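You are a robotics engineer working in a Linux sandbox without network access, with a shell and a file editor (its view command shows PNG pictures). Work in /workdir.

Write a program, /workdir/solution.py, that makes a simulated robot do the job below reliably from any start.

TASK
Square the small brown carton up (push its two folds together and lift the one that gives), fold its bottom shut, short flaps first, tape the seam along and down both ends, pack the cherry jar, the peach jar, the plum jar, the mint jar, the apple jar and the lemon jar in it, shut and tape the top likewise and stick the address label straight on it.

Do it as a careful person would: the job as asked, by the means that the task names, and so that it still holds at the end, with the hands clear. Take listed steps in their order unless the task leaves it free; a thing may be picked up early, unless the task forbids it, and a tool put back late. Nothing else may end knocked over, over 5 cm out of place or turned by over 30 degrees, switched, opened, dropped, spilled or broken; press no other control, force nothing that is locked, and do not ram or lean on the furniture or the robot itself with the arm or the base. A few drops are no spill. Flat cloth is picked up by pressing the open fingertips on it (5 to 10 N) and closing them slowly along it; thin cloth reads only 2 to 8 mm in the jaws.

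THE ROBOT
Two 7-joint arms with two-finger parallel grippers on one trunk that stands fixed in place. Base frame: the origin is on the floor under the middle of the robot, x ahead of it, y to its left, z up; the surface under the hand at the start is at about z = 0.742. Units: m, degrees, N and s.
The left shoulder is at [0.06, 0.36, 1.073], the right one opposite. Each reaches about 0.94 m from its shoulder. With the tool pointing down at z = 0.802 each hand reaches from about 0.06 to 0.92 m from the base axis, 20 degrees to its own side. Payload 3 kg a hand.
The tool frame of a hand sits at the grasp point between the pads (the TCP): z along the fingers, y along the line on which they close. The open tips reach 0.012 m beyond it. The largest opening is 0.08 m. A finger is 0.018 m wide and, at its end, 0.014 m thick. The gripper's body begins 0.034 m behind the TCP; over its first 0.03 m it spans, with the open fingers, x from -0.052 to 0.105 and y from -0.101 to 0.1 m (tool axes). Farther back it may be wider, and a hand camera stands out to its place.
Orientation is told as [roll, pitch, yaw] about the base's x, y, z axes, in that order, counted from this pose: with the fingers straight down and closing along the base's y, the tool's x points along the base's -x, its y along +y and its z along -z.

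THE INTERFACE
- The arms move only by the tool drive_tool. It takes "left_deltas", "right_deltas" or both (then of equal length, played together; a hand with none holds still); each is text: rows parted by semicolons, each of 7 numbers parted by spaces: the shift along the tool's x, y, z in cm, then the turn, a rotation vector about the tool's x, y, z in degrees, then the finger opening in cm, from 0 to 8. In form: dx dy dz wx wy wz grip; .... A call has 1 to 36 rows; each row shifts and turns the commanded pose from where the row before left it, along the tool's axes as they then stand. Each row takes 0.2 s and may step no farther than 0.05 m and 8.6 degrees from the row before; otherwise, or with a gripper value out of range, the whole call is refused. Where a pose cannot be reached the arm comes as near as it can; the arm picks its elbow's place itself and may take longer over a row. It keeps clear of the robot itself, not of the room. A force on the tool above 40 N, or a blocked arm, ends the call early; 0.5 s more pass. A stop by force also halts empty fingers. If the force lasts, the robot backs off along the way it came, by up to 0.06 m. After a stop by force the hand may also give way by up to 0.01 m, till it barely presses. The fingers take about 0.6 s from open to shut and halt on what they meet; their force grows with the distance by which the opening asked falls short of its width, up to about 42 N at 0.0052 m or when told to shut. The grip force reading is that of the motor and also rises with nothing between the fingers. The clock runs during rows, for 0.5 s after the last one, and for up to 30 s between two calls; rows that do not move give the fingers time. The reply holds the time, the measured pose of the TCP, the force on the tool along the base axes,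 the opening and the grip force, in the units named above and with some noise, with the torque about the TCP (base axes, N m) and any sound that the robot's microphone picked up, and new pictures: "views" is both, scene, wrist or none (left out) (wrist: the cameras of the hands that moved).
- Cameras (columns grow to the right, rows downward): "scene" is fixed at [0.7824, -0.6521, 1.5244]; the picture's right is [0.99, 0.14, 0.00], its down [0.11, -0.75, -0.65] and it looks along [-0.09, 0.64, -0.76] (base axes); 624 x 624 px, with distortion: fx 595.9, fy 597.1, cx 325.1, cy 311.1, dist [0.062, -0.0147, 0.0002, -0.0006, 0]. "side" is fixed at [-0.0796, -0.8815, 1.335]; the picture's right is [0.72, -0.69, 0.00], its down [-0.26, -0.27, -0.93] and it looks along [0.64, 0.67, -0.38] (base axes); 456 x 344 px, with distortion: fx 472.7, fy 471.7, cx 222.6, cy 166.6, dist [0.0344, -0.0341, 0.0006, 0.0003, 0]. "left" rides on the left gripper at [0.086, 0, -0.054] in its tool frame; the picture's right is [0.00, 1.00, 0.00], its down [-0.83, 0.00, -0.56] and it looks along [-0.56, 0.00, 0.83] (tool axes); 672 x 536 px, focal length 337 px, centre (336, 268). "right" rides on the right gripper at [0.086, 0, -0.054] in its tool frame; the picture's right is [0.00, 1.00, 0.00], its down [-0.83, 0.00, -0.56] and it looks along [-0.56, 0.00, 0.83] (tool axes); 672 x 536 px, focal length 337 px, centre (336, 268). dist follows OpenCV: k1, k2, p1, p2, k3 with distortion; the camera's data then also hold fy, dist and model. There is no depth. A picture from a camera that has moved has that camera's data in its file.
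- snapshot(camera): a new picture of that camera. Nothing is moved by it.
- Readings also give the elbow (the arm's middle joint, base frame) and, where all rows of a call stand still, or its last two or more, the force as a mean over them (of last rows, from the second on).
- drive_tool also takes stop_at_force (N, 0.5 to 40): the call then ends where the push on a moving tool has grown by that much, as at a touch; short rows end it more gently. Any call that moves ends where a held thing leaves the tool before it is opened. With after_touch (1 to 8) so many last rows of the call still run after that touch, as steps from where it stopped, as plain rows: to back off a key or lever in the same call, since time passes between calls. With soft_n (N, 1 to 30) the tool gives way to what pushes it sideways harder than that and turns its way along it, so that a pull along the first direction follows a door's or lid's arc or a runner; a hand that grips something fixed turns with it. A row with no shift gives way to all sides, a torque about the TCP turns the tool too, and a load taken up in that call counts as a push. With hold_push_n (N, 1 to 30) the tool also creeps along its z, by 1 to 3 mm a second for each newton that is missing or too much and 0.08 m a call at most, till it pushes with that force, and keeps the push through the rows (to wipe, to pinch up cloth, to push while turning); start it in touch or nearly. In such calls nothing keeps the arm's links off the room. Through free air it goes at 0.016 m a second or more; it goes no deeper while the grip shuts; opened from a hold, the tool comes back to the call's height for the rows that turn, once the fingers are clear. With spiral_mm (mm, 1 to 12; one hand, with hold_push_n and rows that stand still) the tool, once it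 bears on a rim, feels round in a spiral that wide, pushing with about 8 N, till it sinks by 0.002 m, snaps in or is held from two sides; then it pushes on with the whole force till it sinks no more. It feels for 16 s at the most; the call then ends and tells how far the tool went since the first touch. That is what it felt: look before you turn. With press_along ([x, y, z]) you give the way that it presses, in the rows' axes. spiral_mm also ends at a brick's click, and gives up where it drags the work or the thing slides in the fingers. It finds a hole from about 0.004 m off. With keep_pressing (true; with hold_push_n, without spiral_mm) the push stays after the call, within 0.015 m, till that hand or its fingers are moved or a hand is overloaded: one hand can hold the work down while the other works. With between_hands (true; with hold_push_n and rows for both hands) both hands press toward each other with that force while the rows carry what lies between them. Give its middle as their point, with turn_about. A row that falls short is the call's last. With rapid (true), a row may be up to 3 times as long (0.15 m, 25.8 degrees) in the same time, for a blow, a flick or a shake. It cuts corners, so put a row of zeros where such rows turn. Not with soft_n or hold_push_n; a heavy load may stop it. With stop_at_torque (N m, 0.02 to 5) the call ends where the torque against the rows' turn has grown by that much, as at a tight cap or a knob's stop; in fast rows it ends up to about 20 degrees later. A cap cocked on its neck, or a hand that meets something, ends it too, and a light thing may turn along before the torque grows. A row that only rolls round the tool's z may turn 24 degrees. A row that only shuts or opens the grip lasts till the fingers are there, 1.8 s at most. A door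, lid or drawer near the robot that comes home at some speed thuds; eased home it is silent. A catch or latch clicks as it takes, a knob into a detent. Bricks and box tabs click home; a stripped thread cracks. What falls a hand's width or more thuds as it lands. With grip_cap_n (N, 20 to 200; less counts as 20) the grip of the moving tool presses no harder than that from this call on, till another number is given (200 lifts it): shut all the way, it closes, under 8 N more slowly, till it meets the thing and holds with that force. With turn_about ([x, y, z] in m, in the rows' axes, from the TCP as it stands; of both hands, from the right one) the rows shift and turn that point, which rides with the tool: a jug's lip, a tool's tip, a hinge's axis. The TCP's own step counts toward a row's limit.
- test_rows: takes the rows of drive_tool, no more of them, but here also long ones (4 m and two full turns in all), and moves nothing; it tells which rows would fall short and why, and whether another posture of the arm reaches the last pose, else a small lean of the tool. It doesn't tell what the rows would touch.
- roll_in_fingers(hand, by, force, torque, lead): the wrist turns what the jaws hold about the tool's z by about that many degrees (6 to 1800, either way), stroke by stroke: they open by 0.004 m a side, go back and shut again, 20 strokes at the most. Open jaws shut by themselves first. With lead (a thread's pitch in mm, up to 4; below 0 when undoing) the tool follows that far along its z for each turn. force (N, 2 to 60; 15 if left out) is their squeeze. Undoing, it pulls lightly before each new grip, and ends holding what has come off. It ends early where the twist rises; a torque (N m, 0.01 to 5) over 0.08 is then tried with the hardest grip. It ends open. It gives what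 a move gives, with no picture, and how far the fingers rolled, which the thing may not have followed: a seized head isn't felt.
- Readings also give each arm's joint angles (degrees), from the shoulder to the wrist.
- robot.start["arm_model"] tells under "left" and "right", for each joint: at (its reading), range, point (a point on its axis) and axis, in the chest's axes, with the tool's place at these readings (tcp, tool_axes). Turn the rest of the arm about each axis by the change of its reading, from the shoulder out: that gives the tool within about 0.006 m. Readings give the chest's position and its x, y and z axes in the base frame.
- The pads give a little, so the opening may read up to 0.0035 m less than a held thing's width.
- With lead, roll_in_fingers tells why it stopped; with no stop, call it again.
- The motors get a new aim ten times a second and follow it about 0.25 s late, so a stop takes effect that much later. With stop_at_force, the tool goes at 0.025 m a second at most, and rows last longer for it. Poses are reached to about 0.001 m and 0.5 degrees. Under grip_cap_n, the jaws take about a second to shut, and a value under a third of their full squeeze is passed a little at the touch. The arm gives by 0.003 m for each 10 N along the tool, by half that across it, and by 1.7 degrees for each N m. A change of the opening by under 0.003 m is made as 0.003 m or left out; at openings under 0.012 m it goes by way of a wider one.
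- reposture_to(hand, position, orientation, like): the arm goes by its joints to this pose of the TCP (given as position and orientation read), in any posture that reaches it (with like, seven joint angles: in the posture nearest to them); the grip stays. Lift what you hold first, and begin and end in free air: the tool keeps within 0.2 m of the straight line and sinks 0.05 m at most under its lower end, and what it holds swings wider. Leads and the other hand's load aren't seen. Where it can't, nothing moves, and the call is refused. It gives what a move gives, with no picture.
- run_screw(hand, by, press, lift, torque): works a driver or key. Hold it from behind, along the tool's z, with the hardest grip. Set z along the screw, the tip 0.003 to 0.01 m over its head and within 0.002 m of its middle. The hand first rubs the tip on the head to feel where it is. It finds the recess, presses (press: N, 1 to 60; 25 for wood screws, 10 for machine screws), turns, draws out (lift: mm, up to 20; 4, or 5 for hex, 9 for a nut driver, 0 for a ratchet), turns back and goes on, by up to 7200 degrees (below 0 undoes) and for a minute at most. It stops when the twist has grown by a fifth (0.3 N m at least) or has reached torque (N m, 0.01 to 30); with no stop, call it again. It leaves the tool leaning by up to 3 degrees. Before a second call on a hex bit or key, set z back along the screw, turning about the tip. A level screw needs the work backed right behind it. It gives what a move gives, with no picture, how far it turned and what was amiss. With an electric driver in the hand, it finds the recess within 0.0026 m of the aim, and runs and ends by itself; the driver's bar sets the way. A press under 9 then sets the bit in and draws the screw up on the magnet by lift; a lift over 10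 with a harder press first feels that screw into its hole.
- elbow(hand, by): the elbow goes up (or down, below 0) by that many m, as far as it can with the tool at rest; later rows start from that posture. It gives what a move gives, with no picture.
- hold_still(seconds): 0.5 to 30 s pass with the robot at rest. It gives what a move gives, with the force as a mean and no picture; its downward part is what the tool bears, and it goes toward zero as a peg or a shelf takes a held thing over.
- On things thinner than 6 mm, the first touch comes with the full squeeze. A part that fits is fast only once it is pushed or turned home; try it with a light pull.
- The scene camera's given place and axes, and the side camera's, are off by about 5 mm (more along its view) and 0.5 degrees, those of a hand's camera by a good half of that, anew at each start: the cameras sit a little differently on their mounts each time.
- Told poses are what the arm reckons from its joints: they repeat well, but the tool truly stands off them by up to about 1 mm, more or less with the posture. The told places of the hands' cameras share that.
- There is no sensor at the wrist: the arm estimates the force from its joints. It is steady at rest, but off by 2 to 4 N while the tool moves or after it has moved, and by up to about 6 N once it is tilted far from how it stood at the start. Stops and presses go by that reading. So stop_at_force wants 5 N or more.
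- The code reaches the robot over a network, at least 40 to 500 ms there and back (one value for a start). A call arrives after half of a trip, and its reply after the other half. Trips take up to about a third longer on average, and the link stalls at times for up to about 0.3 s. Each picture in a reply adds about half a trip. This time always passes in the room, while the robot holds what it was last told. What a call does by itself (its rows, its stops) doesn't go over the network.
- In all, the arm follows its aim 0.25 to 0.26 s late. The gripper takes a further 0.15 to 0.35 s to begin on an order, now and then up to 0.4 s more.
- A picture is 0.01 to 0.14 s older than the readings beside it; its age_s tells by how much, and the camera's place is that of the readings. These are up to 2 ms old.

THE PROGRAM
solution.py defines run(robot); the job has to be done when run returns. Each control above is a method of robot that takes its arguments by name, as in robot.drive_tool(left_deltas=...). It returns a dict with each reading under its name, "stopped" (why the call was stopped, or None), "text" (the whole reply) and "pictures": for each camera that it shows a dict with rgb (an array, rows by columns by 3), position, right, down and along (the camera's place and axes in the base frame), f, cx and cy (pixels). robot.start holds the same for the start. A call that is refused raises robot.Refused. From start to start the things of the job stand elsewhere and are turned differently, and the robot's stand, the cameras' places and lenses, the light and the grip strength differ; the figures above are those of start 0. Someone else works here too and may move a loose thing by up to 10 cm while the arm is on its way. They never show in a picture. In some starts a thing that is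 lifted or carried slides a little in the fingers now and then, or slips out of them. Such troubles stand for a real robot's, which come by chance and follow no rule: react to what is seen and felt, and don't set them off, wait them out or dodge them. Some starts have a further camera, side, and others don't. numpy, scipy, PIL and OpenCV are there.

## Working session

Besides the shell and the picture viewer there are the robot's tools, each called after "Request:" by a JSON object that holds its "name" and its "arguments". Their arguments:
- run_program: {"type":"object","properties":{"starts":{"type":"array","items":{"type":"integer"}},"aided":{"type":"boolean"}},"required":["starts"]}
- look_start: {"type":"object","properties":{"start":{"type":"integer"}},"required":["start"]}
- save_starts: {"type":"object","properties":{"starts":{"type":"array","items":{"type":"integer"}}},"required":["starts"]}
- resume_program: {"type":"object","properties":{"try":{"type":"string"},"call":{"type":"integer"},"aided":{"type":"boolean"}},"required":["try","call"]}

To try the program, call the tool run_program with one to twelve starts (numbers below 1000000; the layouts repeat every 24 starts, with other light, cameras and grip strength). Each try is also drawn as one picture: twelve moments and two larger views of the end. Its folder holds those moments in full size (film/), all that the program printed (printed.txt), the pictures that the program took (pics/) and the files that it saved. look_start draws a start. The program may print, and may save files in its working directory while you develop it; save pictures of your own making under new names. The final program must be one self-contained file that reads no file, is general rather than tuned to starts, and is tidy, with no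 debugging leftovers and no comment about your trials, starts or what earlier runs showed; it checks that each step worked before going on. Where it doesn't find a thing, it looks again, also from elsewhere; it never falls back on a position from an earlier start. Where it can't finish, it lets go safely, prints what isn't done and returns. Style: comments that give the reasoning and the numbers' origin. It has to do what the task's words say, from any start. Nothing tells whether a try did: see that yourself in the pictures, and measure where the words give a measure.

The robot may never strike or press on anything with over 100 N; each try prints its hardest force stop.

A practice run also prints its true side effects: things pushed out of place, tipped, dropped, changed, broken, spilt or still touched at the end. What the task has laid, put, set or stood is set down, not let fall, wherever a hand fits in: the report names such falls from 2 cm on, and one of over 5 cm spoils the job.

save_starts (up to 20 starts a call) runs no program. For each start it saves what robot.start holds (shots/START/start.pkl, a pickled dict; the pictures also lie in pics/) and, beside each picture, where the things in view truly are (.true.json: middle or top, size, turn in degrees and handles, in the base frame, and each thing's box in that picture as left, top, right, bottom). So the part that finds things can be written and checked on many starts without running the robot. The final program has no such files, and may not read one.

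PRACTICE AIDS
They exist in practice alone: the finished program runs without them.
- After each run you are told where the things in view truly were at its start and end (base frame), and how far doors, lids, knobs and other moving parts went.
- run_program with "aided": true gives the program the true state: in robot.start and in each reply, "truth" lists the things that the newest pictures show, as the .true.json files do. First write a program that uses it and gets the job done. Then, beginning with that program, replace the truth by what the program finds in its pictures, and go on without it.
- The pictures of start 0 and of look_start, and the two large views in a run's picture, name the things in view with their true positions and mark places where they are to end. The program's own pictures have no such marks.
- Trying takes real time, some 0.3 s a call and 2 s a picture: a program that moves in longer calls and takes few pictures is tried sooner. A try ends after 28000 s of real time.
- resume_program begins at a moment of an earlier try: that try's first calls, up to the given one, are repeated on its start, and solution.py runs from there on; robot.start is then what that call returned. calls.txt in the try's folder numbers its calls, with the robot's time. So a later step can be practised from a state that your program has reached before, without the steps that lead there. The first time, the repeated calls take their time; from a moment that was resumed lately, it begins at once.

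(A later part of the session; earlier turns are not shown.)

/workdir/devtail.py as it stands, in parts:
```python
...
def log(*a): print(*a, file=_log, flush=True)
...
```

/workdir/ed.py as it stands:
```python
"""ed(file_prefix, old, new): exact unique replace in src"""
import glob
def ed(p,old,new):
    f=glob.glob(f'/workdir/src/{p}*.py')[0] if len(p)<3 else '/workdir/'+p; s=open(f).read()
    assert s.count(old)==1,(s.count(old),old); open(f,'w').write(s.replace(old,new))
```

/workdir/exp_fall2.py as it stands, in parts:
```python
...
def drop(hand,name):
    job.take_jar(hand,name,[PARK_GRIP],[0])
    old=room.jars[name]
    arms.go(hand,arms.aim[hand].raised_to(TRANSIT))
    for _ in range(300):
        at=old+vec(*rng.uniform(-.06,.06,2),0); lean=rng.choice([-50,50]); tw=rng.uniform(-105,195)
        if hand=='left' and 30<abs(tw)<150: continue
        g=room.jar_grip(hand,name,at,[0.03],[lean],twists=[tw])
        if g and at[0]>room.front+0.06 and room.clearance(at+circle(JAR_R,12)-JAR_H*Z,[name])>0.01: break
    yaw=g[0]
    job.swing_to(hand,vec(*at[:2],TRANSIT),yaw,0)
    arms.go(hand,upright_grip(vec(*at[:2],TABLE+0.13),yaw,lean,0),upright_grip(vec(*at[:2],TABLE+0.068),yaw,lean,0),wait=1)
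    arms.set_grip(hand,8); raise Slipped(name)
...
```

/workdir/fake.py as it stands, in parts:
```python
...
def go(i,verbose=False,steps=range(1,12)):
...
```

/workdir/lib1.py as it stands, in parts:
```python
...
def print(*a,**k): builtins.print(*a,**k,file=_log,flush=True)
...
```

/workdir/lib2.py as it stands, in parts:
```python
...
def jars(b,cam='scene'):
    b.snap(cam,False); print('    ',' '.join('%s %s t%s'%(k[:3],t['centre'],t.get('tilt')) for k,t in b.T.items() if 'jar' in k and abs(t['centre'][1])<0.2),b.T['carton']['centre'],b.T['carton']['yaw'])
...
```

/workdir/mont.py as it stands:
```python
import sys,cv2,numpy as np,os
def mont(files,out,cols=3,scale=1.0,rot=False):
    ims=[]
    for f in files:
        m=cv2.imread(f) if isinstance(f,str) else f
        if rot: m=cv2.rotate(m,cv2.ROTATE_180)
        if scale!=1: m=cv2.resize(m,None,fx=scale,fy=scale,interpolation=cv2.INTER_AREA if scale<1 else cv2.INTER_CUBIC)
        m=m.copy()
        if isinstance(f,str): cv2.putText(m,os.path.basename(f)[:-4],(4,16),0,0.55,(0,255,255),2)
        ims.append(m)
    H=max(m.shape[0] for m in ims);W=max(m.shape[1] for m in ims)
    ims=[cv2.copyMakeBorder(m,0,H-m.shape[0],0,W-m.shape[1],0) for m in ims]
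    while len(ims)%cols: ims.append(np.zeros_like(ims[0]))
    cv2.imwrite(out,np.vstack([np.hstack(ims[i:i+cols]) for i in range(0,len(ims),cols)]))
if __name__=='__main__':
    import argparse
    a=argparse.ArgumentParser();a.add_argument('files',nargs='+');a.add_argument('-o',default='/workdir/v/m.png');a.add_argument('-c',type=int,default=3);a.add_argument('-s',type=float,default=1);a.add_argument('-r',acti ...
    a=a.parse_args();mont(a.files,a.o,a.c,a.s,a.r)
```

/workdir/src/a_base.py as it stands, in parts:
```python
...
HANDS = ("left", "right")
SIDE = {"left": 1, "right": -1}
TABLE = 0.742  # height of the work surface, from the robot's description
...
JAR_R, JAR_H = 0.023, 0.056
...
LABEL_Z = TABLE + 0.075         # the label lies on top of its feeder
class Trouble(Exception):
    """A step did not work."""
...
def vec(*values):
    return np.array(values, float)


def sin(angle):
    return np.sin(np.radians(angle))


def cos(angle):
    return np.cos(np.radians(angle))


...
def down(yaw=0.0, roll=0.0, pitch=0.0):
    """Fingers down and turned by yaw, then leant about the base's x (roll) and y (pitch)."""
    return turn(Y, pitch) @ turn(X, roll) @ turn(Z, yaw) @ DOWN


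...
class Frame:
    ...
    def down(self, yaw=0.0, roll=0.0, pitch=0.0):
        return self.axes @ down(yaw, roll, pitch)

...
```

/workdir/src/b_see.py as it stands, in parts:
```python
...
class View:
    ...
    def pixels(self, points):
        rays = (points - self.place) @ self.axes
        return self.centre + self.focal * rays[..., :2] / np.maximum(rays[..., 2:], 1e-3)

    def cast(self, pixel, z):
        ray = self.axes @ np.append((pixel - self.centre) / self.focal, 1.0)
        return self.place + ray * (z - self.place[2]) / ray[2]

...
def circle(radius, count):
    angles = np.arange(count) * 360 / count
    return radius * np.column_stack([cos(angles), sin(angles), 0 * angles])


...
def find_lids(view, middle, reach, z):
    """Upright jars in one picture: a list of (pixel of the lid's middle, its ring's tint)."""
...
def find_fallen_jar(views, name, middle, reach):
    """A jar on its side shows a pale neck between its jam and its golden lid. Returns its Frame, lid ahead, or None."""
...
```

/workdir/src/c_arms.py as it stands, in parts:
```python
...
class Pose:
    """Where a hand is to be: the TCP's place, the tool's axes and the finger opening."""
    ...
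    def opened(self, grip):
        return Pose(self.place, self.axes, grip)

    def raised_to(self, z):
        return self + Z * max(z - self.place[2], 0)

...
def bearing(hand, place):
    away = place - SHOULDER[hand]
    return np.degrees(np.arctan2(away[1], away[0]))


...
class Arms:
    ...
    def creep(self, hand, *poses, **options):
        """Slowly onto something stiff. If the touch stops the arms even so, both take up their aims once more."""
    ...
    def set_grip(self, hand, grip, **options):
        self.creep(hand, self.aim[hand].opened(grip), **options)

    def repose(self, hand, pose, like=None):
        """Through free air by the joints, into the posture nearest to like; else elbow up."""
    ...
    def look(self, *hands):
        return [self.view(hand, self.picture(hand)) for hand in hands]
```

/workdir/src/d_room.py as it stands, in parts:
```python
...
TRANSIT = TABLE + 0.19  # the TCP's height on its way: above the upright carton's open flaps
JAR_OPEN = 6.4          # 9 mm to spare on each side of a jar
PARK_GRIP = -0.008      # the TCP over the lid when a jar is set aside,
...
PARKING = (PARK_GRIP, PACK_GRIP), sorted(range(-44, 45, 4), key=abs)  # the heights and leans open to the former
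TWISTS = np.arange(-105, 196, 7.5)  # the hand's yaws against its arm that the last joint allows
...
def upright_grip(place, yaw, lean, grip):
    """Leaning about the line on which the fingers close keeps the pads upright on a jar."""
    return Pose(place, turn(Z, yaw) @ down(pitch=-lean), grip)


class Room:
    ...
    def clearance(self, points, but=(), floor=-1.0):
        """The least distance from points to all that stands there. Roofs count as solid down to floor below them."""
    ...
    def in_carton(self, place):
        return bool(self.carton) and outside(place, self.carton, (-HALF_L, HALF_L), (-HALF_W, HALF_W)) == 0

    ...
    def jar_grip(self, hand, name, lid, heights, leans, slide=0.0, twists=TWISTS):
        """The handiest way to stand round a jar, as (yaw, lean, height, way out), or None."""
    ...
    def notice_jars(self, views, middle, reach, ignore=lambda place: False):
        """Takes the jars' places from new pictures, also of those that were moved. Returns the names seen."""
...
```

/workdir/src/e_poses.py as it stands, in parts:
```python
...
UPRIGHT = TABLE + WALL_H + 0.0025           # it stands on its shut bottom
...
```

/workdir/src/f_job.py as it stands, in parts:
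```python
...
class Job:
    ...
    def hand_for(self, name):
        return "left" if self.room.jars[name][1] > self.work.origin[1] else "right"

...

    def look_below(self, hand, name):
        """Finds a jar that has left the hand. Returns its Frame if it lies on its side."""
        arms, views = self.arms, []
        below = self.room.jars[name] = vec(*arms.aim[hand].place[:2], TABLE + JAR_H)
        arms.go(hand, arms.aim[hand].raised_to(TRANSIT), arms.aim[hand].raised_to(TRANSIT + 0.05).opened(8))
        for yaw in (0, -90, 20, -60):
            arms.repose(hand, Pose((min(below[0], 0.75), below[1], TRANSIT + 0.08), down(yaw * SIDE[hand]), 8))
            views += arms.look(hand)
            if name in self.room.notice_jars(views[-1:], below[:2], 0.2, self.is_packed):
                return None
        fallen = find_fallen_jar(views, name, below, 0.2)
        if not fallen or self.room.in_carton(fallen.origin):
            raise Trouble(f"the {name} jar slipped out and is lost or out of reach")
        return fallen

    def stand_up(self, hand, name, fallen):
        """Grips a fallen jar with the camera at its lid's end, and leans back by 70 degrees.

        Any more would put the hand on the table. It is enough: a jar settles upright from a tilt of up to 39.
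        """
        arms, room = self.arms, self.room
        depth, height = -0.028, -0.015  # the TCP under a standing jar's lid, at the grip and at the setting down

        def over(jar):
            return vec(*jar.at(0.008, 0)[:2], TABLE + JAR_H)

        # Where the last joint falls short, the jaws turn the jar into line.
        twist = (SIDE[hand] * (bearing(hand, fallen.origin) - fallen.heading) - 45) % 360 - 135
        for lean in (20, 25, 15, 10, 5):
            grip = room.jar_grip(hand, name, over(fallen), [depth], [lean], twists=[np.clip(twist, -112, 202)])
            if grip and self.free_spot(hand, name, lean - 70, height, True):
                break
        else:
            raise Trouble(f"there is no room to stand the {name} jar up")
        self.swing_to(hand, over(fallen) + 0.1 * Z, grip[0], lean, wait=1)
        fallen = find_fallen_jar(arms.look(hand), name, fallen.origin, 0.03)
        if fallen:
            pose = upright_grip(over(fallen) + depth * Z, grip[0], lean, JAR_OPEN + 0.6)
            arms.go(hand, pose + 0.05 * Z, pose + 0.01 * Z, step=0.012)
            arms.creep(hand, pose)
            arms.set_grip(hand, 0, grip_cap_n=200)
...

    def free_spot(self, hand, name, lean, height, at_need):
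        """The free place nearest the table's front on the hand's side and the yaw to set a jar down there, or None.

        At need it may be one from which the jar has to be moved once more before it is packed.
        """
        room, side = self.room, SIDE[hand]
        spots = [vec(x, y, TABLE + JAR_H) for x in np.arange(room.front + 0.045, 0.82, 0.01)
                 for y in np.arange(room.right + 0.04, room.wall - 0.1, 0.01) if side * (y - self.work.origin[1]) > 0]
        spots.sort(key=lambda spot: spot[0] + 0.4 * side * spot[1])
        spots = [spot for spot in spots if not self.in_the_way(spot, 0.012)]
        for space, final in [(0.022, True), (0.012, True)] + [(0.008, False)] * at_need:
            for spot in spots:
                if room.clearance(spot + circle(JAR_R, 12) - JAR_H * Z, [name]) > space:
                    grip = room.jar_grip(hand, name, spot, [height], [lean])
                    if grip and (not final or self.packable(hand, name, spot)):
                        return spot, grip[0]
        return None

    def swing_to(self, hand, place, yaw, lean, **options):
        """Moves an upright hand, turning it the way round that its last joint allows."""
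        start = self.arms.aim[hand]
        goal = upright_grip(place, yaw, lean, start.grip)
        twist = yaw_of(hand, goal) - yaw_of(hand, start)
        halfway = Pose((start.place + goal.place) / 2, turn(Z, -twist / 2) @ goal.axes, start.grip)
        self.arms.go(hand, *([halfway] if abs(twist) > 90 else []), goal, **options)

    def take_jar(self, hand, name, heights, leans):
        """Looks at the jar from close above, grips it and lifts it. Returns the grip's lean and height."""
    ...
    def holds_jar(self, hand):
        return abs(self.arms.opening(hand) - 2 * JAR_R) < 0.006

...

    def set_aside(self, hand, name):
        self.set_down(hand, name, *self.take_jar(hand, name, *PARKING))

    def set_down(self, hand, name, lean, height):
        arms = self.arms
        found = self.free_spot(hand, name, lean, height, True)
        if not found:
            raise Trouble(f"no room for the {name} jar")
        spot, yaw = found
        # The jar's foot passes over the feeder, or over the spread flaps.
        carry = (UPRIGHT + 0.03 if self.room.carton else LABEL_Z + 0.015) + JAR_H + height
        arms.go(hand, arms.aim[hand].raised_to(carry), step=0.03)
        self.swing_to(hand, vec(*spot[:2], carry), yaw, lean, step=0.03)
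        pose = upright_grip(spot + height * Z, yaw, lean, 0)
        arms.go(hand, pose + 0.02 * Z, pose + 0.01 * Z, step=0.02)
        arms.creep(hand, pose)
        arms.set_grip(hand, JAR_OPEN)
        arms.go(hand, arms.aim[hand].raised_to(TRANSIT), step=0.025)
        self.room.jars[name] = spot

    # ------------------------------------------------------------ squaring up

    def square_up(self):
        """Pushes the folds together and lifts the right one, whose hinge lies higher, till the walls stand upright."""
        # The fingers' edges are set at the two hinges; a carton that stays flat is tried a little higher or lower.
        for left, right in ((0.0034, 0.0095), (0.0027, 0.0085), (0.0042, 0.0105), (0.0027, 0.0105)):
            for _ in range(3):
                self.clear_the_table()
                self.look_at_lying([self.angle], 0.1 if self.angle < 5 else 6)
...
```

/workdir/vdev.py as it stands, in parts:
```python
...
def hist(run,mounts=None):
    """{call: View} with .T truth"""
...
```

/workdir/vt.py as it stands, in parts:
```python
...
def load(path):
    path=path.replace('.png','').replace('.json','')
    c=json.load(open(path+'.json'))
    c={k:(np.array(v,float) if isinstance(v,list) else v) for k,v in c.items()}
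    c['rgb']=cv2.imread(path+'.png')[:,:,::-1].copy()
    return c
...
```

```bash
cd /workdir && cat sim.py | head -70; cat vdev.py | head -40; python3 -c "
import pickle
s=pickle.load(open('shots/48/start.pkl','rb'))
for j in s['arm_model']['right']['joints'] if 'joints' in s['arm_model']['right'] else s['arm_model']['right'].items(): print(j if not isinstance(j,dict) else j.get('range'))
" | cut -c1-200
```

```text
"""offline kinematic stand-in for the robot: postures, reach, arm-arm and arm-wall clearance"""
import numpy as np, kin
from kin import Rot,Arm,rot
from scipy.spatial import cKDTree
R0=np.diag([-1.,1,-1])
def boxpts(x,y,z,d=0.008):
    g=[np.linspace(a,b,max(2,int((b-a)/d)+1)) for a,b in(x,y,z)]
    P=np.stack(np.meshgrid(*g,indexing='ij'),-1).reshape(-1,3)
    on=np.zeros(len(P),bool)
    for i in range(3): on|=(P[:,i]==g[i][0])|(P[:,i]==g[i][-1])
    return P[on]
def _body():
    B=boxpts((-.031,.031),(-.1,.1),(-.1,-.034)); B[:,0]*=np.interp(abs(B[:,1]),[0.03,0.1],[1,0.65])
    a=np.linspace(0,6.28,24); W=np.array([[.045*np.cos(t),.045*np.sin(t),z] for t in a for z in np.arange(-.2,-.1,.012)])
    return np.vstack([B,boxpts((-.052,-.028),(-.016,.016),(-.077,-.04)),boxpts((.079,.105),(-.013,.013),(-.075,-.049)),boxpts((.03,.08),(-.01,.01),(-.085,-.07)),W])
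BODY=_body()
def fingers(g):
    F=boxpts((-.009,.009),(0,1),(-.034,.012),0.006); F=F[(F[:,1]==0)|(F[:,1]==1)]; F[:,1]=g/2+F[:,1]*np.interp(F[:,2],[-.02,.008],[.026,.014])
    return np.vstack([F,F*[1,-1,1]])
def links(A,q):
    p,R,P,Ax=A.fk(q,True); S=[]
    for a,b,r in((1,2,.06),(2,3,.06)):
        for t in np.linspace(0,1,7): S.append([*(P[a]+(P[b]-P[a])*t),r])
    sg=1 if A.h=='right' else -1; f=-sg*Ax[4]; y=Ax[5]*sg
    for k in(-.055,0,.055): S.append([*(P[3]+Ax[3]*k),.055])
    for t,k,r in((.34,0,.058),(.3,0,.058),(.25,0,.058),(.2,.02,.055),(.15,.05,.045),(.1,.075,.04),(.05,.085,.042),(0,.08,.05),(0,.04,.048),(0,0,.048)): S.append([*(P[4]+f*t+y*k),r])
    for t in(.03,.07,.11,.14): S.append([*(P[6]-R[:,2]*t),.047])
    return np.array(S),p,R,P
class Fake:
    def __init__(s,start=kin.S,wall=0.53,q=None):
        s.A={h:Arm(h,start) for h in('left','right')}; s.q={h:np.array(q[h] if q else start[h+'_joint angles'],float) for h in s.A}
        s.g={h:0.08 for h in s.A}; s.cmd={h:s.A[h].fk(s.q[h]) for h in s.A}; s.wall=wall; s.start=s.reply(); s.extra=None; s.env=None; s.n=0; s.verbose=True
    def reply(s):
        r={'stopped':None,'text':'','clock':0,'pictures':{}}
        for h in s.A:
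            p,R=s.cmd[h]; r[h+'_position']=list(np.round(p,4)); r[h+'_orientation']=list(Rot.from_matrix(R@R0.T).as_euler('xyz',degrees=True))
            r[h+'_wrist_force']=r[h+'_torque']=[0,0,0]; r[h+'_opening']=s.g[h]; r[h+'_grip_force']=23; r[h+'_joint angles']=list(s.q[h]); r[h+'_elbow']=list(s.A[h].fk(s.q[h],True)[2][3])
        return r
    def measure(s,m):
        L={h:links(s.A[h],s.q[h]) for h in s.A}; H={h:np.vstack([BODY,fingers(s.g[h])])@L[h][2].T+L[h][1] for h in s.A}
        if s.extra is not None: H['left']=np.vstack([H['left'],s.extra@L['left'][2].T+L['left'][1]])
        l,r=L['left'][0],L['right'][0]
        d=min((np.linalg.norm(l[:,None,:3]-r[None,:,:3],axis=2)-l[:,3:]-r[:,3]).min(),(cKDTree(H['left']).query(r[:,:3])[0]-r[:,3]).min(),(cKDTree(H['right']).query(l[:,:3])[0]-l[:,3]).min(),cKDTree(H['left']).query(H['right'][::2])[0].min())
        v={'arms':d,'wall':s.wall-max((l[7:,1]+l[7:,3]).max(),H['left'][:,1].max())}
        for h in s.A:
            v[h[0]+'lim']=np.minimum(s.q[h]-s.A[h].lim[:,0],s.A[h].lim[:,1]-s.q[h]).min()/1000; v[h[0]+'q4']=s.q[h][3]/1000; v[h[0]+'q6']=s.q[h][5]/1000
            v[h[0]+'z']=min(H[h][:len(BODY),2].min(),(L[h][0][:,2]-L[h][0][:,3]).min())-0.742
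            if s.env: v[h[0]+'env']=s.env(H[h][:len(BODY)])
        for k in v: m[k]=min(m.get(k,9),v[k])
    def say(s,m,tag):
        s.n+=1
        if s.verbose: print('%3d'%s.n,tag,' '.join('%s %d'%(k,v*1000) for k,v in m.items() if k in('arms','wall') or (k[0] in tag and v<{'lim':.012,'q4':.055,'q6':.012,'z':.08,'env':.02}[k[1:]])),*[h[0]+str(np.round(s.q[h]).astype(int).tolist()).replace(' ','') for h in s.A if h[0] in tag])
    def drive_tool(s,left_deltas=None,right_deltas=None,**k):
        rows={h:[[float(v) for v in r.split()] for r in d.split(';')] for h,d in(('left',left_deltas),('right',right_deltas)) if d}; m={}; bad=''
        for i in range(len(next(iter(rows.values())))):
            for h in rows:
                r=rows[h][i]; p,R=s.cmd[h]
                for t in(.5,1):
                    c=(p+R@np.array(r[:3])/100*t,R@Rot.from_rotvec(np.array(r[3:6])*t,degrees=True).as_matrix())
                    s.q[h],ok=s.A[h].ik(*c,s.q[h])
                s.cmd[h]=c; s.g[h]=r[6]/100
                if not ok and h not in bad: bad+=' FAIL %s ROW %d'%(h,i)
            s.measure(m)
        s.say(m,''.join(h[0] for h in rows)+bad.upper()); return s.reply()
    def elbow(s,hand,by):
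        A=s.A[hand]; q=s.q[hand]; z0=A.fk(q,True)[2][3][2]; m={}
        for _ in range(150):
            p,R,P,Ax=A.fk(q,True); n=np.linalg.svd(np.vstack([np.cross(Ax,p-P).T,Ax.T]))[2][-1]
            c=[A.ik(*s.cmd[hand],q+sg*2*n)[0] for sg in(1,-1)]; zs=[A.fk(x,True)[2][3][2]*np.sign(by) for x in c]; i=int(np.argmax(zs))
            if zs[i]<=P[3][2]*np.sign(by)+1e-5 or abs(P[3][2]-z0)>=abs(by): break
"""offline access to saved pictures as View objects"""
import sys,glob,json,pickle,cv2,numpy as np
def build(parts=None):
    return ''.join(open(f).read() for f in sorted(glob.glob('/workdir/src/*.py')))
exec(build())
np.set_printoptions(precision=4,suppress=True,linewidth=200)
def finger_hulls(p,R,g):
    F=np.array([(x,y,z) for x in(-.013,.013) for y,z in((-.004,.016),(.018,.016),(.03,-.02),(.03,-.05),(-.004,-.05))])
    return [p+((F+[0,g/2,0])*[1,s,1])@R.T for s in(1,-1)]
def loadv(path,g=0.08,mount=np.zeros(6)):
    c=json.load(open(path+'.json')); c['rgb']=cv2.imread(path+'.png')[:,:,::-1].copy()
    A=np.column_stack([c['right'],c['down'],c['along']]); C=np.column_stack([(0,1,0),(-.827,0,-.563),(-.563,0,.827)]); R=A@np.linalg.inv(C); p=np.array(c['position'])-R@(0.086,0,-0.054)
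    return View(path.split('_')[-1],c,finger_hulls(p,R,g),mount)
def survey(s):
    d=glob.glob(f'/workdir/runs/051_start{s}')[0]
    return [loadv(f[:-4]) for f in sorted(glob.glob(d+'/pics/*t.png'))],pickle.load(open(d+'/truth.pkl','rb'))
NAMES='cherry peach plum mint apple lemon'.split()
from mont import mont
def show(views,outlines=(),out='/workdir/v/m.png',cols=3,scale=0.7,rot=True):
    ims=[]
    for v in views:
        m=np.ascontiguousarray(np.nan_to_num(v.rgb,nan=60).astype(np.uint8)[...,::-1])
        for P in outlines:
            for u in v.pixels(P): cv2.circle(m,(int(np.clip(u[0],-99,999)),int(np.clip(u[1],-99,999))),1,(255,255,0),-1)
        ims.append(m)
    mont(ims,out,cols=cols,scale=scale,rot=rot)
def unpack(o):
    if isinstance(o,tuple) and o and isinstance(o[0],str): return {"F":Frame,"P":Pose}[o[0]](*o[1:])
    if isinstance(o,dict): return {k:unpack(v) for k,v in o.items()}
    return o
def ckpt(run,i=None):
    f=sorted(glob.glob(f'/workdir/runs/{run}/ck*.pkl'),key=lambda f:int(f.split('ck')[-1][:-4]))[-1] if i is None else f'/workdir/runs/{run}/ck{i}.pkl'
    return unpack(pickle.load(open(f,'rb')))
def hist(run,mounts=None):
    """{call: View} with .T truth"""
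    H=pickle.load(open(f'/workdir/runs/{run}/hist.pkl','rb')); files=[f for f in sorted(glob.glob(f'/workdir/runs/{run}/pics/*t.png')) if not f.split('/')[-1].startswith('000')][-len(H):]
    mounts=mounts or ckpt(run)['arms']['mounts']; out={}
    for (n,cam,rep,T),f in zip(H,files):
        assert f.endswith(cam+'.png')
        c=json.load(open(f[:-4]+'.json')); c['rgb']=cv2.imread(f)[:,:,::-1].copy()
('at', [-1.08, 0.5, -0.64, 126.34, -0.05, 53.29, -1.74])
('range', [[-164.0, 164.0], [-99.0, 99.0], [-164.0, 164.0], [6.0, 174.0], [-164.0, 164.0], [-33.0, 179.0], [-209.0, 119.0]])
('point', [[0.06, -0.36, 0.0], [0.06, -0.36, 0.0], [0.0627, -0.3601, 0.316], [0.1452, -0.3625, 0.3153], [0.5018, -0.3732, 0.1511], [0.5018, -0.3732, 0.1511], [0.5896, -0.3759, 0.0439]])
('axis', [[0.0, 0.0, 1.0], [0.0188, 0.9998, 0.0], [0.0087, -0.0002, 1.0], [0.0299, 0.9996, -0.0001], [0.8, -0.024, -0.5995], [0.0294, 0.9996, -0.0008], [-0.0023, -0.0007, -1.0]])
('slides', [False, False, False, False, False, False, False])
('tcp', [0.5893, -0.3759, -0.0561])
('tool_axes', [[-1.0, -0.001, 0.0023], [-0.001, 1.0, -0.0007], [-0.0023, -0.0007, -1.0]])
```

```bash
cd /workdir && sed -n '/CASE peach/,/CASE lemon/p;/CASE apple/,/CASE plum/p' runs/087_start104/log.txt | cut -c1-150 | grep -vE "^[0-9]+ (withdraw|swing_to)" | head -50; grep -n "def find_lids" -B3 -A62 src/b_see.py
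```

```text
== CASE peach
15 take_jar:1218  |l 0.700,0.276,1.040 lag -0.1,0.3,0.1 F -0,-0,0 g64.0/0 q0,20,13,96,-21,69,-69 
17 take_jar:1227  |l 0.716,0.281,0.858 lag 0.3,0.3,0.1 F -1,-1,1 g64.0/0 q4,35,4,102,-3,44,2 
  JARS plu 2.2,-0.5 pea 0.5,0.2
19 take_jar:1233  |l 0.716,0.280,0.790 lag -0.2,-0.3,-0.4 F -1,-2,-0 g64.0/0 q4,42,3,100,-4,37,2 
20 take_jar:1234  |l 0.716,0.280,0.790 lag -0.3,-0.2,-0.3 F -1,-1,-1 g46.0/20 q4,42,3,100,-4,37,2 
21 take_jar:1237  |l 0.717,0.280,0.809 lag 0.1,-0.3,-1.0 F -3,-2,-2 g46.0/20 q4,40,3,101,-4,39,2 
22 carry:1134  |l 0.716,0.280,0.932 lag -0.8,0.2,0.3 F -1,-1,-2 g46.0/20 q3,28,4,101,-2,51,2 
24 carry:1134  |l 0.675,0.316,0.810 lag -0.1,-0.1,0.0 F -0,1,2 g46.0/20 q-4,68,4,50,13,109,20 
25 carry:1134  |l 0.674,0.316,0.810 lag -0.2,-0.2,-0.1 F -0,1,3 g80.0/0 q-4,68,4,50,13,109,20 
26 look_below:1148  |l 0.674,0.316,0.982 lag -0.2,-0.3,0.3 F -1,1,1 g80.0/0 q-5,56,5,48,15,123,25 
27 look_below:1150 RP |l 0.674,0.316,1.012 lag -0.4,0.1,-0.1 F -0,-2,1 g80.0/0 q4,15,0,108,-0,57,4 
  JARS che -0.5,0.3 plu 0.6,-0.0
29 look_below:1150 RP |l 0.675,0.316,1.012 lag 0.1,-0.3,0.0 F -1,-1,0 g80.0/0 q-1,15,6,108,-2,57,-85 
  JARS che -0.1,0.5 plu 1.1,-0.5 pea -1.5,-3.4
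DONE peach [0.6795 0.3176 0.798 ] [0.681, 0.321, 0.765] 90
== CASE lemon
== CASE apple
88 take_jar:1218  |r 0.676,-0.237,1.012 lag -0.1,-0.2,0.4 F -1,1,-1 g63.8/0 q10,17,2,105,-1,58,-48 
90 take_jar:1227  |r 0.737,-0.248,0.858 lag -0.2,-0.2,-0.1 F 0,2,-1 g63.8/0 q22,40,-14,94,13,48,60 
  JARS app 1.6,-0.4
92 take_jar:1233  |r 0.742,-0.248,0.798 lag 2.9,1.1,7.8 F 4,2,13 g63.0/0 q20,47,-13,91,14,44,59 
93 take_jar:1234  |r 0.741,-0.249,0.797 lag 1.9,0.6,6.8 F -0,2,-1 g57.2/0 q21,47,-13,91,14,44,60 STOP stopped in row 1 (right hand): the force on the 
94 take_jar:1234  |l 0.520,0.371,1.070 lag -0.1,-0.2,-0.2 F -2,-0,0 g80.0/0 q-4,-15,2,135,1,60,-2 
95 take_jar:1234  |r 0.741,-0.249,0.796 lag 2.1,0.6,6.5 F -1,1,10 g45.5/20 q21,47,-13,92,14,43,59 
96 take_jar:1237  |r 0.739,-0.250,0.810 lag 0.5,-0.2,-0.4 F 1,1,-1 g45.5/19 q21,45,-13,93,14,43,59 
97 carry:1134  |r 0.738,-0.250,0.933 lag -0.6,-0.4,0.7 F -0,2,-3 g45.5/20 q22,33,-16,93,10,55,61 
99 carry:1134  |r 0.743,-0.195,0.810 lag 0.7,-0.2,0.0 F -0,3,0 g45.5/20 q29,50,-8,89,-59,54,-53 
100 carry:1134  |r 0.743,-0.195,0.810 lag 0.6,-0.2,0.0 F 0,4,2 g80.0/0 q29,50,-8,89,-59,54,-53 
101 look_below:1148  |r 0.742,-0.196,0.982 lag -0.4,-0.3,0.2 F -1,4,0 g80.0/0 q29,32,-6,94,-54,63,-65 
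102 look_below:1150 RP |r 0.742,-0.196,1.011 lag -0.1,-0.7,-0.6 F -0,3,-1 g80.0/0 q16,30,-3,84,2,65,13 
  JARS
104 look_below:1150 RP |r 0.742,-0.195,1.012 lag -0.2,0.2,-0.2 F -0,2,-1 g80.0/0 q12,30,2,84,-1,66,-76 
  JARS app -4.7,-12.8
DONE apple [ 0.7293 -0.2128  0.798 ] [0.734, -0.2, 0.765] 90
== CASE plum
153-    return (blue[0] + blue[2]) / 2 - blue[1], np.minimum(blue[0], blue[2]) - blue[1]
154-
155-
156:def find_lids(view, middle, reach, z):
157-    """Upright jars in one picture: a list of (pixel of the lid's middle, its ring's tint)."""
158-    step = 0.0015
159-    grid = level_grid(middle, reach, z, step)
160-    blue = view.colours(grid)[..., 2]
161-
162-    def shifted(offset):
163-        shift = np.float32([[1, 0, -offset[1] / step], [0, 1, -offset[0] / step]])
164-        return cv2.warpAffine(blue, shift, blue.shape[::-1], borderValue=np.nan)
165-
166-    # A lid is a white disc with a dark ring, brighter than what lies round it.
167-    score = 0
168-    for way in circle(1.0, 16):
169-        inner, ring, outer, beyond = (shifted(way * r) for r in (0.011, LID_RING, 0.0172, 0.025))
170-        score = score + np.tanh(((inner + outer) / 2 - ring) / 8) + 0.6 * np.tanh((inner - beyond) / 25)
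171-    score = np.nan_to_num(score / 16)
172-    lids = []
173-    while score.max() > 0.8 and len(lids) < 12:
174-        i, j = np.unravel_index(score.argmax(), score.shape)
175-        score[max(i - 20, 0):i + 21, max(j - 20, 0):j + 21] = 0
176-        near = level_grid(grid[i, j, :2], 0.0024, z, 0.0002).reshape(-1, 3)
177-        depth, clear = ring_depth(view, near)
178-        k = np.nan_to_num(np.sqrt(np.maximum(depth, 0)).mean(1)).argmax()
179-        white, ring = (view.colours(near[k] + circle(r, 24)[None])[0] for r in (0.0105, LID_RING))
180-        white = np.percentile(white, 70, 0)
181-        ringed = (clear[k] > -2).mean() > 0.55 and (depth[k] > 2).mean() > 0.8
182-        if ringed and white.min() > max(70, 0.68 * white.max()) and depth[k].mean() > 5:
183-            lids.append((view.pixels(near[k]), 1 - np.median(ring, 0) / white))
184-    return lids
185-
186-
187-# Direction of the light that each lid's ring takes away (red, green, blue), in the task's order.
188-JAR_TINTS = {"cherry": (0.36, 0.67, 0.65), "peach": (0.14, 0.40, 0.91), "plum": (0.53, 0.63, 0.57),
189-             "mint": (0.60, 0.33, 0.72), "apple": (0.42, 0.59, 0.69), "lemon": (0.09, 0.17, 0.98)}
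190-
191-
192-def gather_lids(views, middle, reach, z=TABLE + JAR_H):
193-    """Groups the lids of several pictures by place: one list of (view, pixel, tint) for each jar."""
194-    groups = []
195-    for view in views:
196-        for pixel, tint in find_lids(view, middle, reach, z):
197-            place = view.cast(pixel, TABLE + JAR_H)
198-            same = [group for group in groups if norm(lid_place(group) - place) < 0.02]
199-            if same:
200-                same[0].append((view, pixel, tint))
201-            else:
202-                groups.append([(view, pixel, tint)])
203-    return groups
204-
205-
206-def lid_place(group):
207-    places = np.array([view.cast(pixel, TABLE + JAR_H) for view, pixel, _ in group])
208-    ranges = norm(places - [view.place for view, _, _ in group])
209-    return np.average(places, 0, ranges ** -4)  # near, steep views are much the better ones
210-
211-
212-def name_jars(groups, names, places=None):
213-    """Gives each name the group whose ring has the best fitting tint, and which is near its old place."""
214-    if not groups or not names:
215-        return {}
216-    tints = np.array([sum(tint for _, _, tint in group) for group in groups])
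217-    cost = norm((tints / norm(tints)[:, None])[None] - np.array([JAR_TINTS[name] for name in names])[:, None])
218-    cost += [0.5 / len(group) for group in groups]  # a lid that one picture alone shows may be none
```

```bash
cd /workdir && cat > v/f2.py <<'E'
from vdev import *
H=hist('087_start104')
print(sorted(H))
ims=[]
for n,p in((29,(0.6795,0.3176,0.798)),(104,(0.7293,-0.2128,0.798)),(53,(0.81,-0.197,0.77))):
    k=min(k for k in H if k>=n); v=H[k]; u=v.pixels(vec(*p)).astype(int)
    m=np.nan_to_num(v.rgb,nan=60).astype(np.uint8)[...,::-1]; m=cv2.copyMakeBorder(m,80,80,80,80,0)[u[1]:u[1]+160,u[0]:u[0]+160]
    ims.append(cv2.resize(m,(400,400),interpolation=cv2.INTER_CUBIC))
cv2.imwrite('v/m.png',np.hstack(ims))
E
PYTHONPATH=. python3 v/f2.py
```

```text
Traceback (most recent call last):
  File "/workdir/v/f2.py", line 1, in <module>
    from vdev import *
  File "/workdir/vdev.py", line 2, in <module>
    import sys,glob,json,pickle,cv2,numpy as np
ModuleNotFoundError: No module named 'cv2'
```

View /workdir/v/m.png

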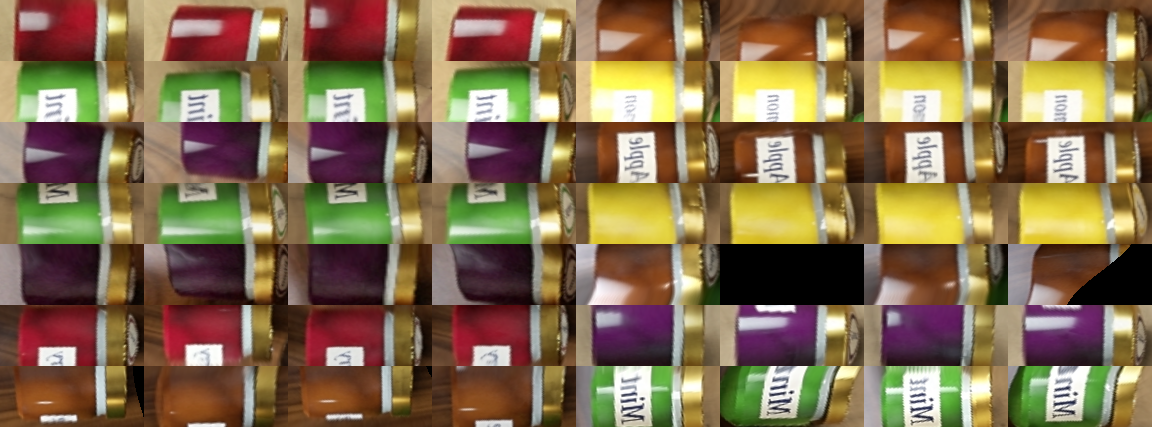

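```bash
cd /workdir && python3 - < v/f2.py
```

```text
Traceback (most recent call last):
  File "<stdin>", line 2, in <module>
  File "/workdir/vdev.py", line 37, in hist
    mounts=mounts or ckpt(run)['arms']['mounts']; out={}
                     ~~~~^^^^^
  File "/workdir/vdev.py", line 32, in ckpt
    f=sorted(glob.glob(f'/workdir/runs/{run}/ck*.pkl'),key=lambda f:int(f.split('ck')[-1][:-4]))[-1] if i is None else f'/workdir/runs/{run}/ck{i}.pkl'
      ~~~~~~~~~~~~~~~~~~~~~~~~~~~~~~~~~~~~~~~~~~~~~~~~~~~~~~~~~~~~~~~~~~~~~~~~~~~~~~~~~~~~~~~~~~^^^^
IndexError: list index out of range
```

View /workdir/v/m.png

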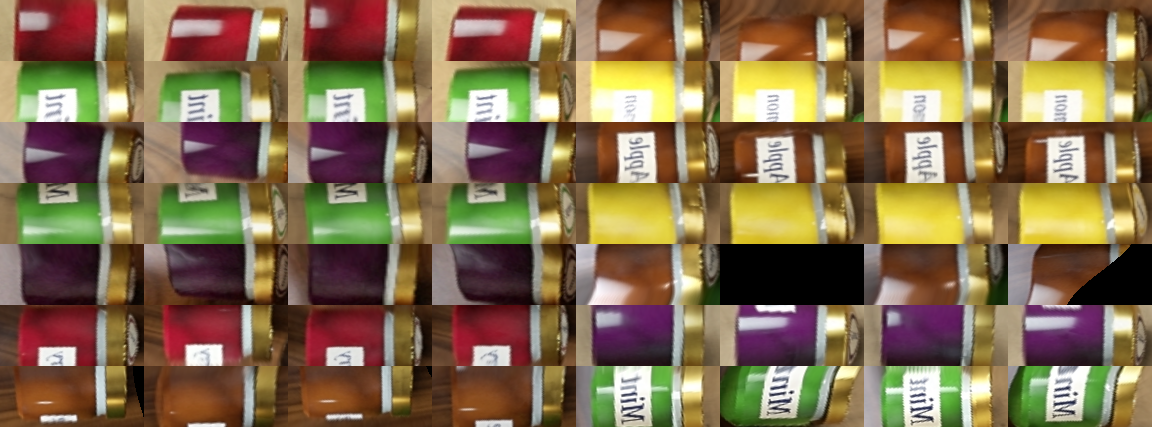

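```bash
cd /workdir && sed -i "s/hist('087_start104')/hist('087_start104',{h:np.zeros(6) for h in HANDS})/" v/f2.py && python3 - < v/f2.py && echo OK
```

```text
[4, 5, 7, 8, 10, 11, 18, 28, 30, 36, 46, 48, 50, 52, 54, 66, 70, 80, 82, 84, 86, 91, 103, 105, 111]
OK
```

View /workdir/v/m.png

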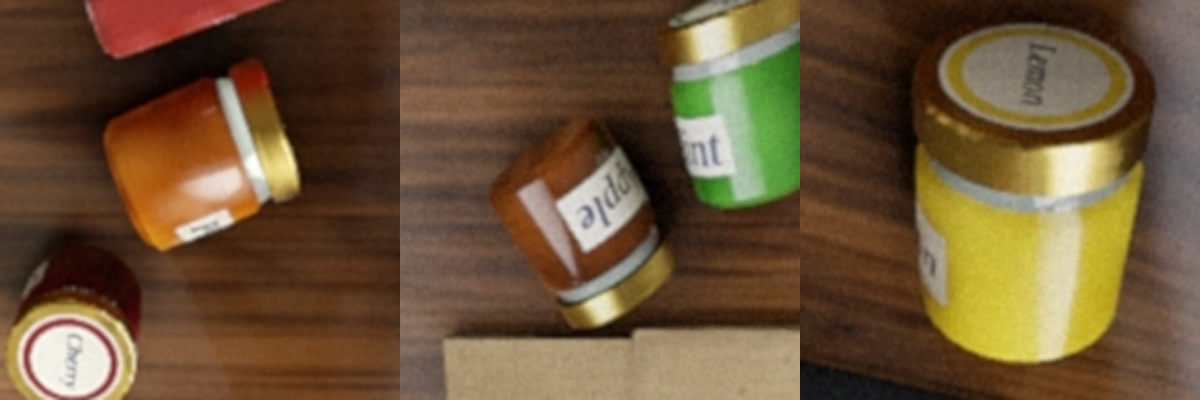

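```bash
cd /workdir && cat > v/f3.py <<'E'
from vdev import *
H=hist('087_start104',{h:np.zeros(6) for h in HANDS})
for n,p in((30,(0.675,0.316)),(105,(0.742,-0.195))):
    v=H[n]
    for px,t in find_lids(v,vec(*p),0.2,TABLE+JAR_H): print(n,v.cast(px,TABLE+JAR_H),t)
E
python3 - < v/f3.py; grep -n "JARS" -B8 -A3 devtail.py | head -40; sed -n 140,154p src/b_see.py
```

```text
30 [0.6325 0.26   0.798 ] [0.2466 0.4391 0.4289]
30 [0.6785 0.319  0.798 ] [0.1558 0.5047 0.8659]
30 [0.8024 0.2489 0.798 ] [0.4044 0.4656 0.4236]
105 [ 0.7289 -0.2105  0.798 ] [0.5003 0.7174 0.8494]
61-    if "top" in shape.__name__ or "lying" in shape.__name__: log("     ", PROXY.state(PROXY.n > 8))
62-    return F, extra, share
63-_hub, _tc = hub_rim, tape_contrast
64-def hub_rim(v): r = _hub(v); log("  HUB", r); return r
65-def tape_contrast(*a): r = _tc(*a); log("  TAPE", np.round(r * 100)); return r
66-_notice = Room.notice_jars
67-def _notice2(self, *a, **k):
68-    seen = _notice(self, *a, **k)
69:    log("  JARS", *["%s %s" % (n[:3], ",".join("%.1f" % v for v in (self.jars[n][:2] - PROXY.T[n + " jar"]["centre"][:2]) * 1000) if n + " jar" in PROXY.T else self.jars[n][:2]) for n in seen])
70-    return seen
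71-Room.notice_jars = _notice2
72-def run(robot):

        def cost(trial):
            return np.append(misses(trial) / (reach / 6), (trial - guess) / spread)

        values = least_squares(cost, values, loss="cauchy", x_scale=spread, max_nfev=15).x
        # An outline that is mostly hidden cannot reach a good share.
        share = (abs(misses(values)) < 0.002).sum() / max(visible, 0.45 * len(points))
    return values, share


def ring_depth(view, middles, radius=LID_RING):
    """How much darker than the white on both sides the ring is, in blue, at 24 places round each middle."""
    blue = [view.colours(middles[:, None] + circle(radius + d, 24))[..., 2] for d in (-0.003, 0, 0.0026)]
    return (blue[0] + blue[2]) / 2 - blue[1], np.minimum(blue[0], blue[2]) - blue[1]
```

```bash
cd /workdir && cat > v/su.py <<'E'
import sys,io,contextlib,fake,numpy as np
from fake import *
from multiprocessing import Pool
def one(i):
    rng=np.random.default_rng(i); out=[]
    for phase in (0,1):
        with contextlib.redirect_stdout(io.StringIO()):
            job=go(i,False,range(1,8) if phase else [0])
        room=job.room
        if phase: room.carton=job.box
        for name in list(room.jars):
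            hand=job.hand_for(name); old=room.jars[name]
            sets={L:bool(job.free_spot(hand,name,L,-0.015,True)) for L in(-32,-42,-52)}
            picks=[]
            for k in range(4):
                for _ in range(100):
                    at=old+vec(*rng.uniform(-.06,.06,2),0)
                    if at[0]>room.front+0.03 and room.clearance(at+circle(0.028,12)-JAR_H*Z,[name])>0.002: break
                hd=rng.uniform(0,360); twist=(SIDE[hand]*(bearing(hand,at)-hd)-45)%360-135
                picks.append([bool(room.jar_grip(hand,name,at,[-0.028],[L],twists=[np.clip(twist,-112,202)])) for L in(30,20,10,0,-10,-20,-30)])
            out.append((i,phase,hand,list(sets.values()),picks))
        if phase:
            pass
    return out
if __name__=='__main__':
    R=sum(Pool(8).map(one,range(0,24,2)),[])
    for ph in(0,1):
        for h in HANDS:
            r=[x for x in R if x[1]==ph and x[2]==h]
            S=np.array([x[3] for x in r]); P=np.array([x[4] for x in r])
            both=(P[:,:,:3]&S[:,None,:]).any(2)
            print(ph,h,len(r),'set',S.mean(0).round(2),'pick',P.mean((0,1)).round(2),'anypick',P.any(2).mean().round(2),'both',both.mean().round(2))
E
cp v/su.py su.py; nproc; time python3 su.py
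```

```text
2
0 left 36 set [1. 1. 1.] pick [0.1  0.14 0.26 0.69 0.44 0.27 0.15] anypick 0.72 both 0.27
0 right 36 set [1.   0.97 0.89] pick [0.14 0.24 0.37 0.42 0.35 0.29 0.15] anypick 0.52 both 0.36
1 left 36 set [1. 1. 1.] pick [0.07 0.15 0.35 0.58 0.35 0.2  0.07] anypick 0.6 both 0.35
1 right 36 set [1.   0.94 0.58] pick [0.08 0.13 0.19 0.34 0.24 0.18 0.09] anypick 0.47 both 0.18
real	2m49.174s
user	5m31.980s
sys	0m0.100s
```

```bash
cd /workdir && python3 - <<'E'
import re
from ed import ed
s=open('src/f_job.py').read()
a=s.index('    def look_below(self'); b=s.index('    def free_spot(self')
s=s[:a]+'''    def look_below(self, hand, name):
        """Finds a jar that has left the hand. Returns its Frame if it lies on its side."""
        arms, views, sightings = self.arms, [], 0
        below = self.room.jars[name] = vec(*arms.aim[hand].place[:2], TABLE + JAR_H)
        arms.go(hand, arms.aim[hand].raised_to(TRANSIT), arms.aim[hand].raised_to(TRANSIT + 0.05).opened(8))
        for yaw in (0, -90, 20, -60):
            arms.repose(hand, Pose((min(below[0], 0.75), below[1], TRANSIT + 0.08), down(yaw * SIDE[hand]), 8))
            views += arms.look(hand)
            sightings += name in self.room.notice_jars(views[-1:], below[:2], 0.2, self.is_packed)
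            if sightings == 2:  # from one side a gleam on a lying jar can pass for a lid
                return None
        fallen = find_fallen_jar(views, name, below, 0.2)
        if self.room.in_carton(fallen.origin) if fallen else not sightings:
            raise Trouble(f"the {name} jar slipped out and is lost or out of reach")
        return fallen

    def stand_up(self, hand, name, fallen):
        """Lays a fallen jar where there is room, grips it anew leaning toward its lid, and leans the other way.

        The hand keeps off the table up to 31 degrees. That is enough: a jar settles upright from a tilt of up to 39.
        """
        arms, over = self.arms, vec(*fallen.at(0.006, 0)[:2], TABLE + JAR_H)
        lying, tilted = -0.027, -0.011  # the TCP against a standing jar's lid, when the jar touches the table
        # Jaws that stand nearly across the jar turn it into line.
        twists = TWISTS[abs(sin(bearing(hand, over) - SIDE[hand] * TWISTS - fallen.heading)) < sin(16)]
        grip = self.room.jar_grip(hand, name, over, [lying], (0, -10, 10), twists=twists)
        if not grip:
            raise Trouble(f"the {name} jar lies where there is no room for the hand")
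        yaw, lean, *_ = grip
        toward_lid = -31 * np.sign(cos(yaw - fallen.heading))
        pose = upright_grip(over + lying * Z, yaw, lean, JAR_OPEN + 0.4)
        self.swing_to(hand, pose.raised_to(TRANSIT).place, yaw, lean)
        arms.go(hand, pose + 0.06 * Z, pose + 0.025 * Z, step=0.02)
        arms.creep(hand, pose)
        for setting in ((lean, lying, toward_lid), (-toward_lid, tilted, -toward_lid)):
            arms.set_grip(hand, 0, grip_cap_n=200)
            if not self.holds_jar(hand):
                return arms.set_grip(hand, JAR_OPEN)
            self.set_down(hand, name, *setting)

'''+s[b:]
a=s.index('    def set_aside(self'); b=s.index('    # ------------------------------------------------------------ squaring up')
s=s[:a]+'''    def set_aside(self, hand, name):
        lean, height = self.take_jar(hand, name, *PARKING)
        self.set_down(hand, name, lean, height, lean)
        self.arms.go(hand, self.arms.aim[hand].raised_to(TRANSIT), step=0.025)

    def set_down(self, hand, name, lean, height, lean_after):
        """Lowers the held jar onto a free place. The hand stays round it, open."""
        arms = self.arms
        found = self.free_spot(hand, name, lean_after, height, True)
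        if not found:
            raise Trouble(f"no room for the {name} jar")
        spot, yaw = found
        # The jar's foot passes over the feeder, or over the spread flaps.
        carry = (UPRIGHT + 0.03 if self.room.carton else LABEL_Z + 0.015) + JAR_H + height
        arms.go(hand, arms.aim[hand].raised_to(carry), step=0.03)
        self.swing_to(hand, vec(*spot[:2], carry), yaw, lean, step=0.03)
        pose = upright_grip(spot + height * Z, yaw, lean, 0)
        arms.go(hand, pose + 0.02 * Z, pose + 0.01 * Z, step=0.02)
        arms.creep(hand, pose)
        arms.set_grip(hand, JAR_OPEN)
        arms.go(hand, upright_grip(pose.place, yaw, lean_after, JAR_OPEN), swing=5)
        self.room.jars[name] = spot

'''+s[b:]
open('src/f_job.py','w').write(s)
E
python3 - <<'E'
s=open('/workdir/exp_fall2.py').read()
s=s.replace("    yaw=g[0]\n","    if not g: log('skip nodrop'); return job.set_down(hand,name,0,PARK_GRIP,0)\n    yaw=g[0]\n").replace("range(300)","range(120)")
open('/workdir/exp_fall2.py','w').write(s)
E
awk 'length>120' src/*.py; EXP=exp_fall2.py ./mk 0
```

```text
(no output)
```

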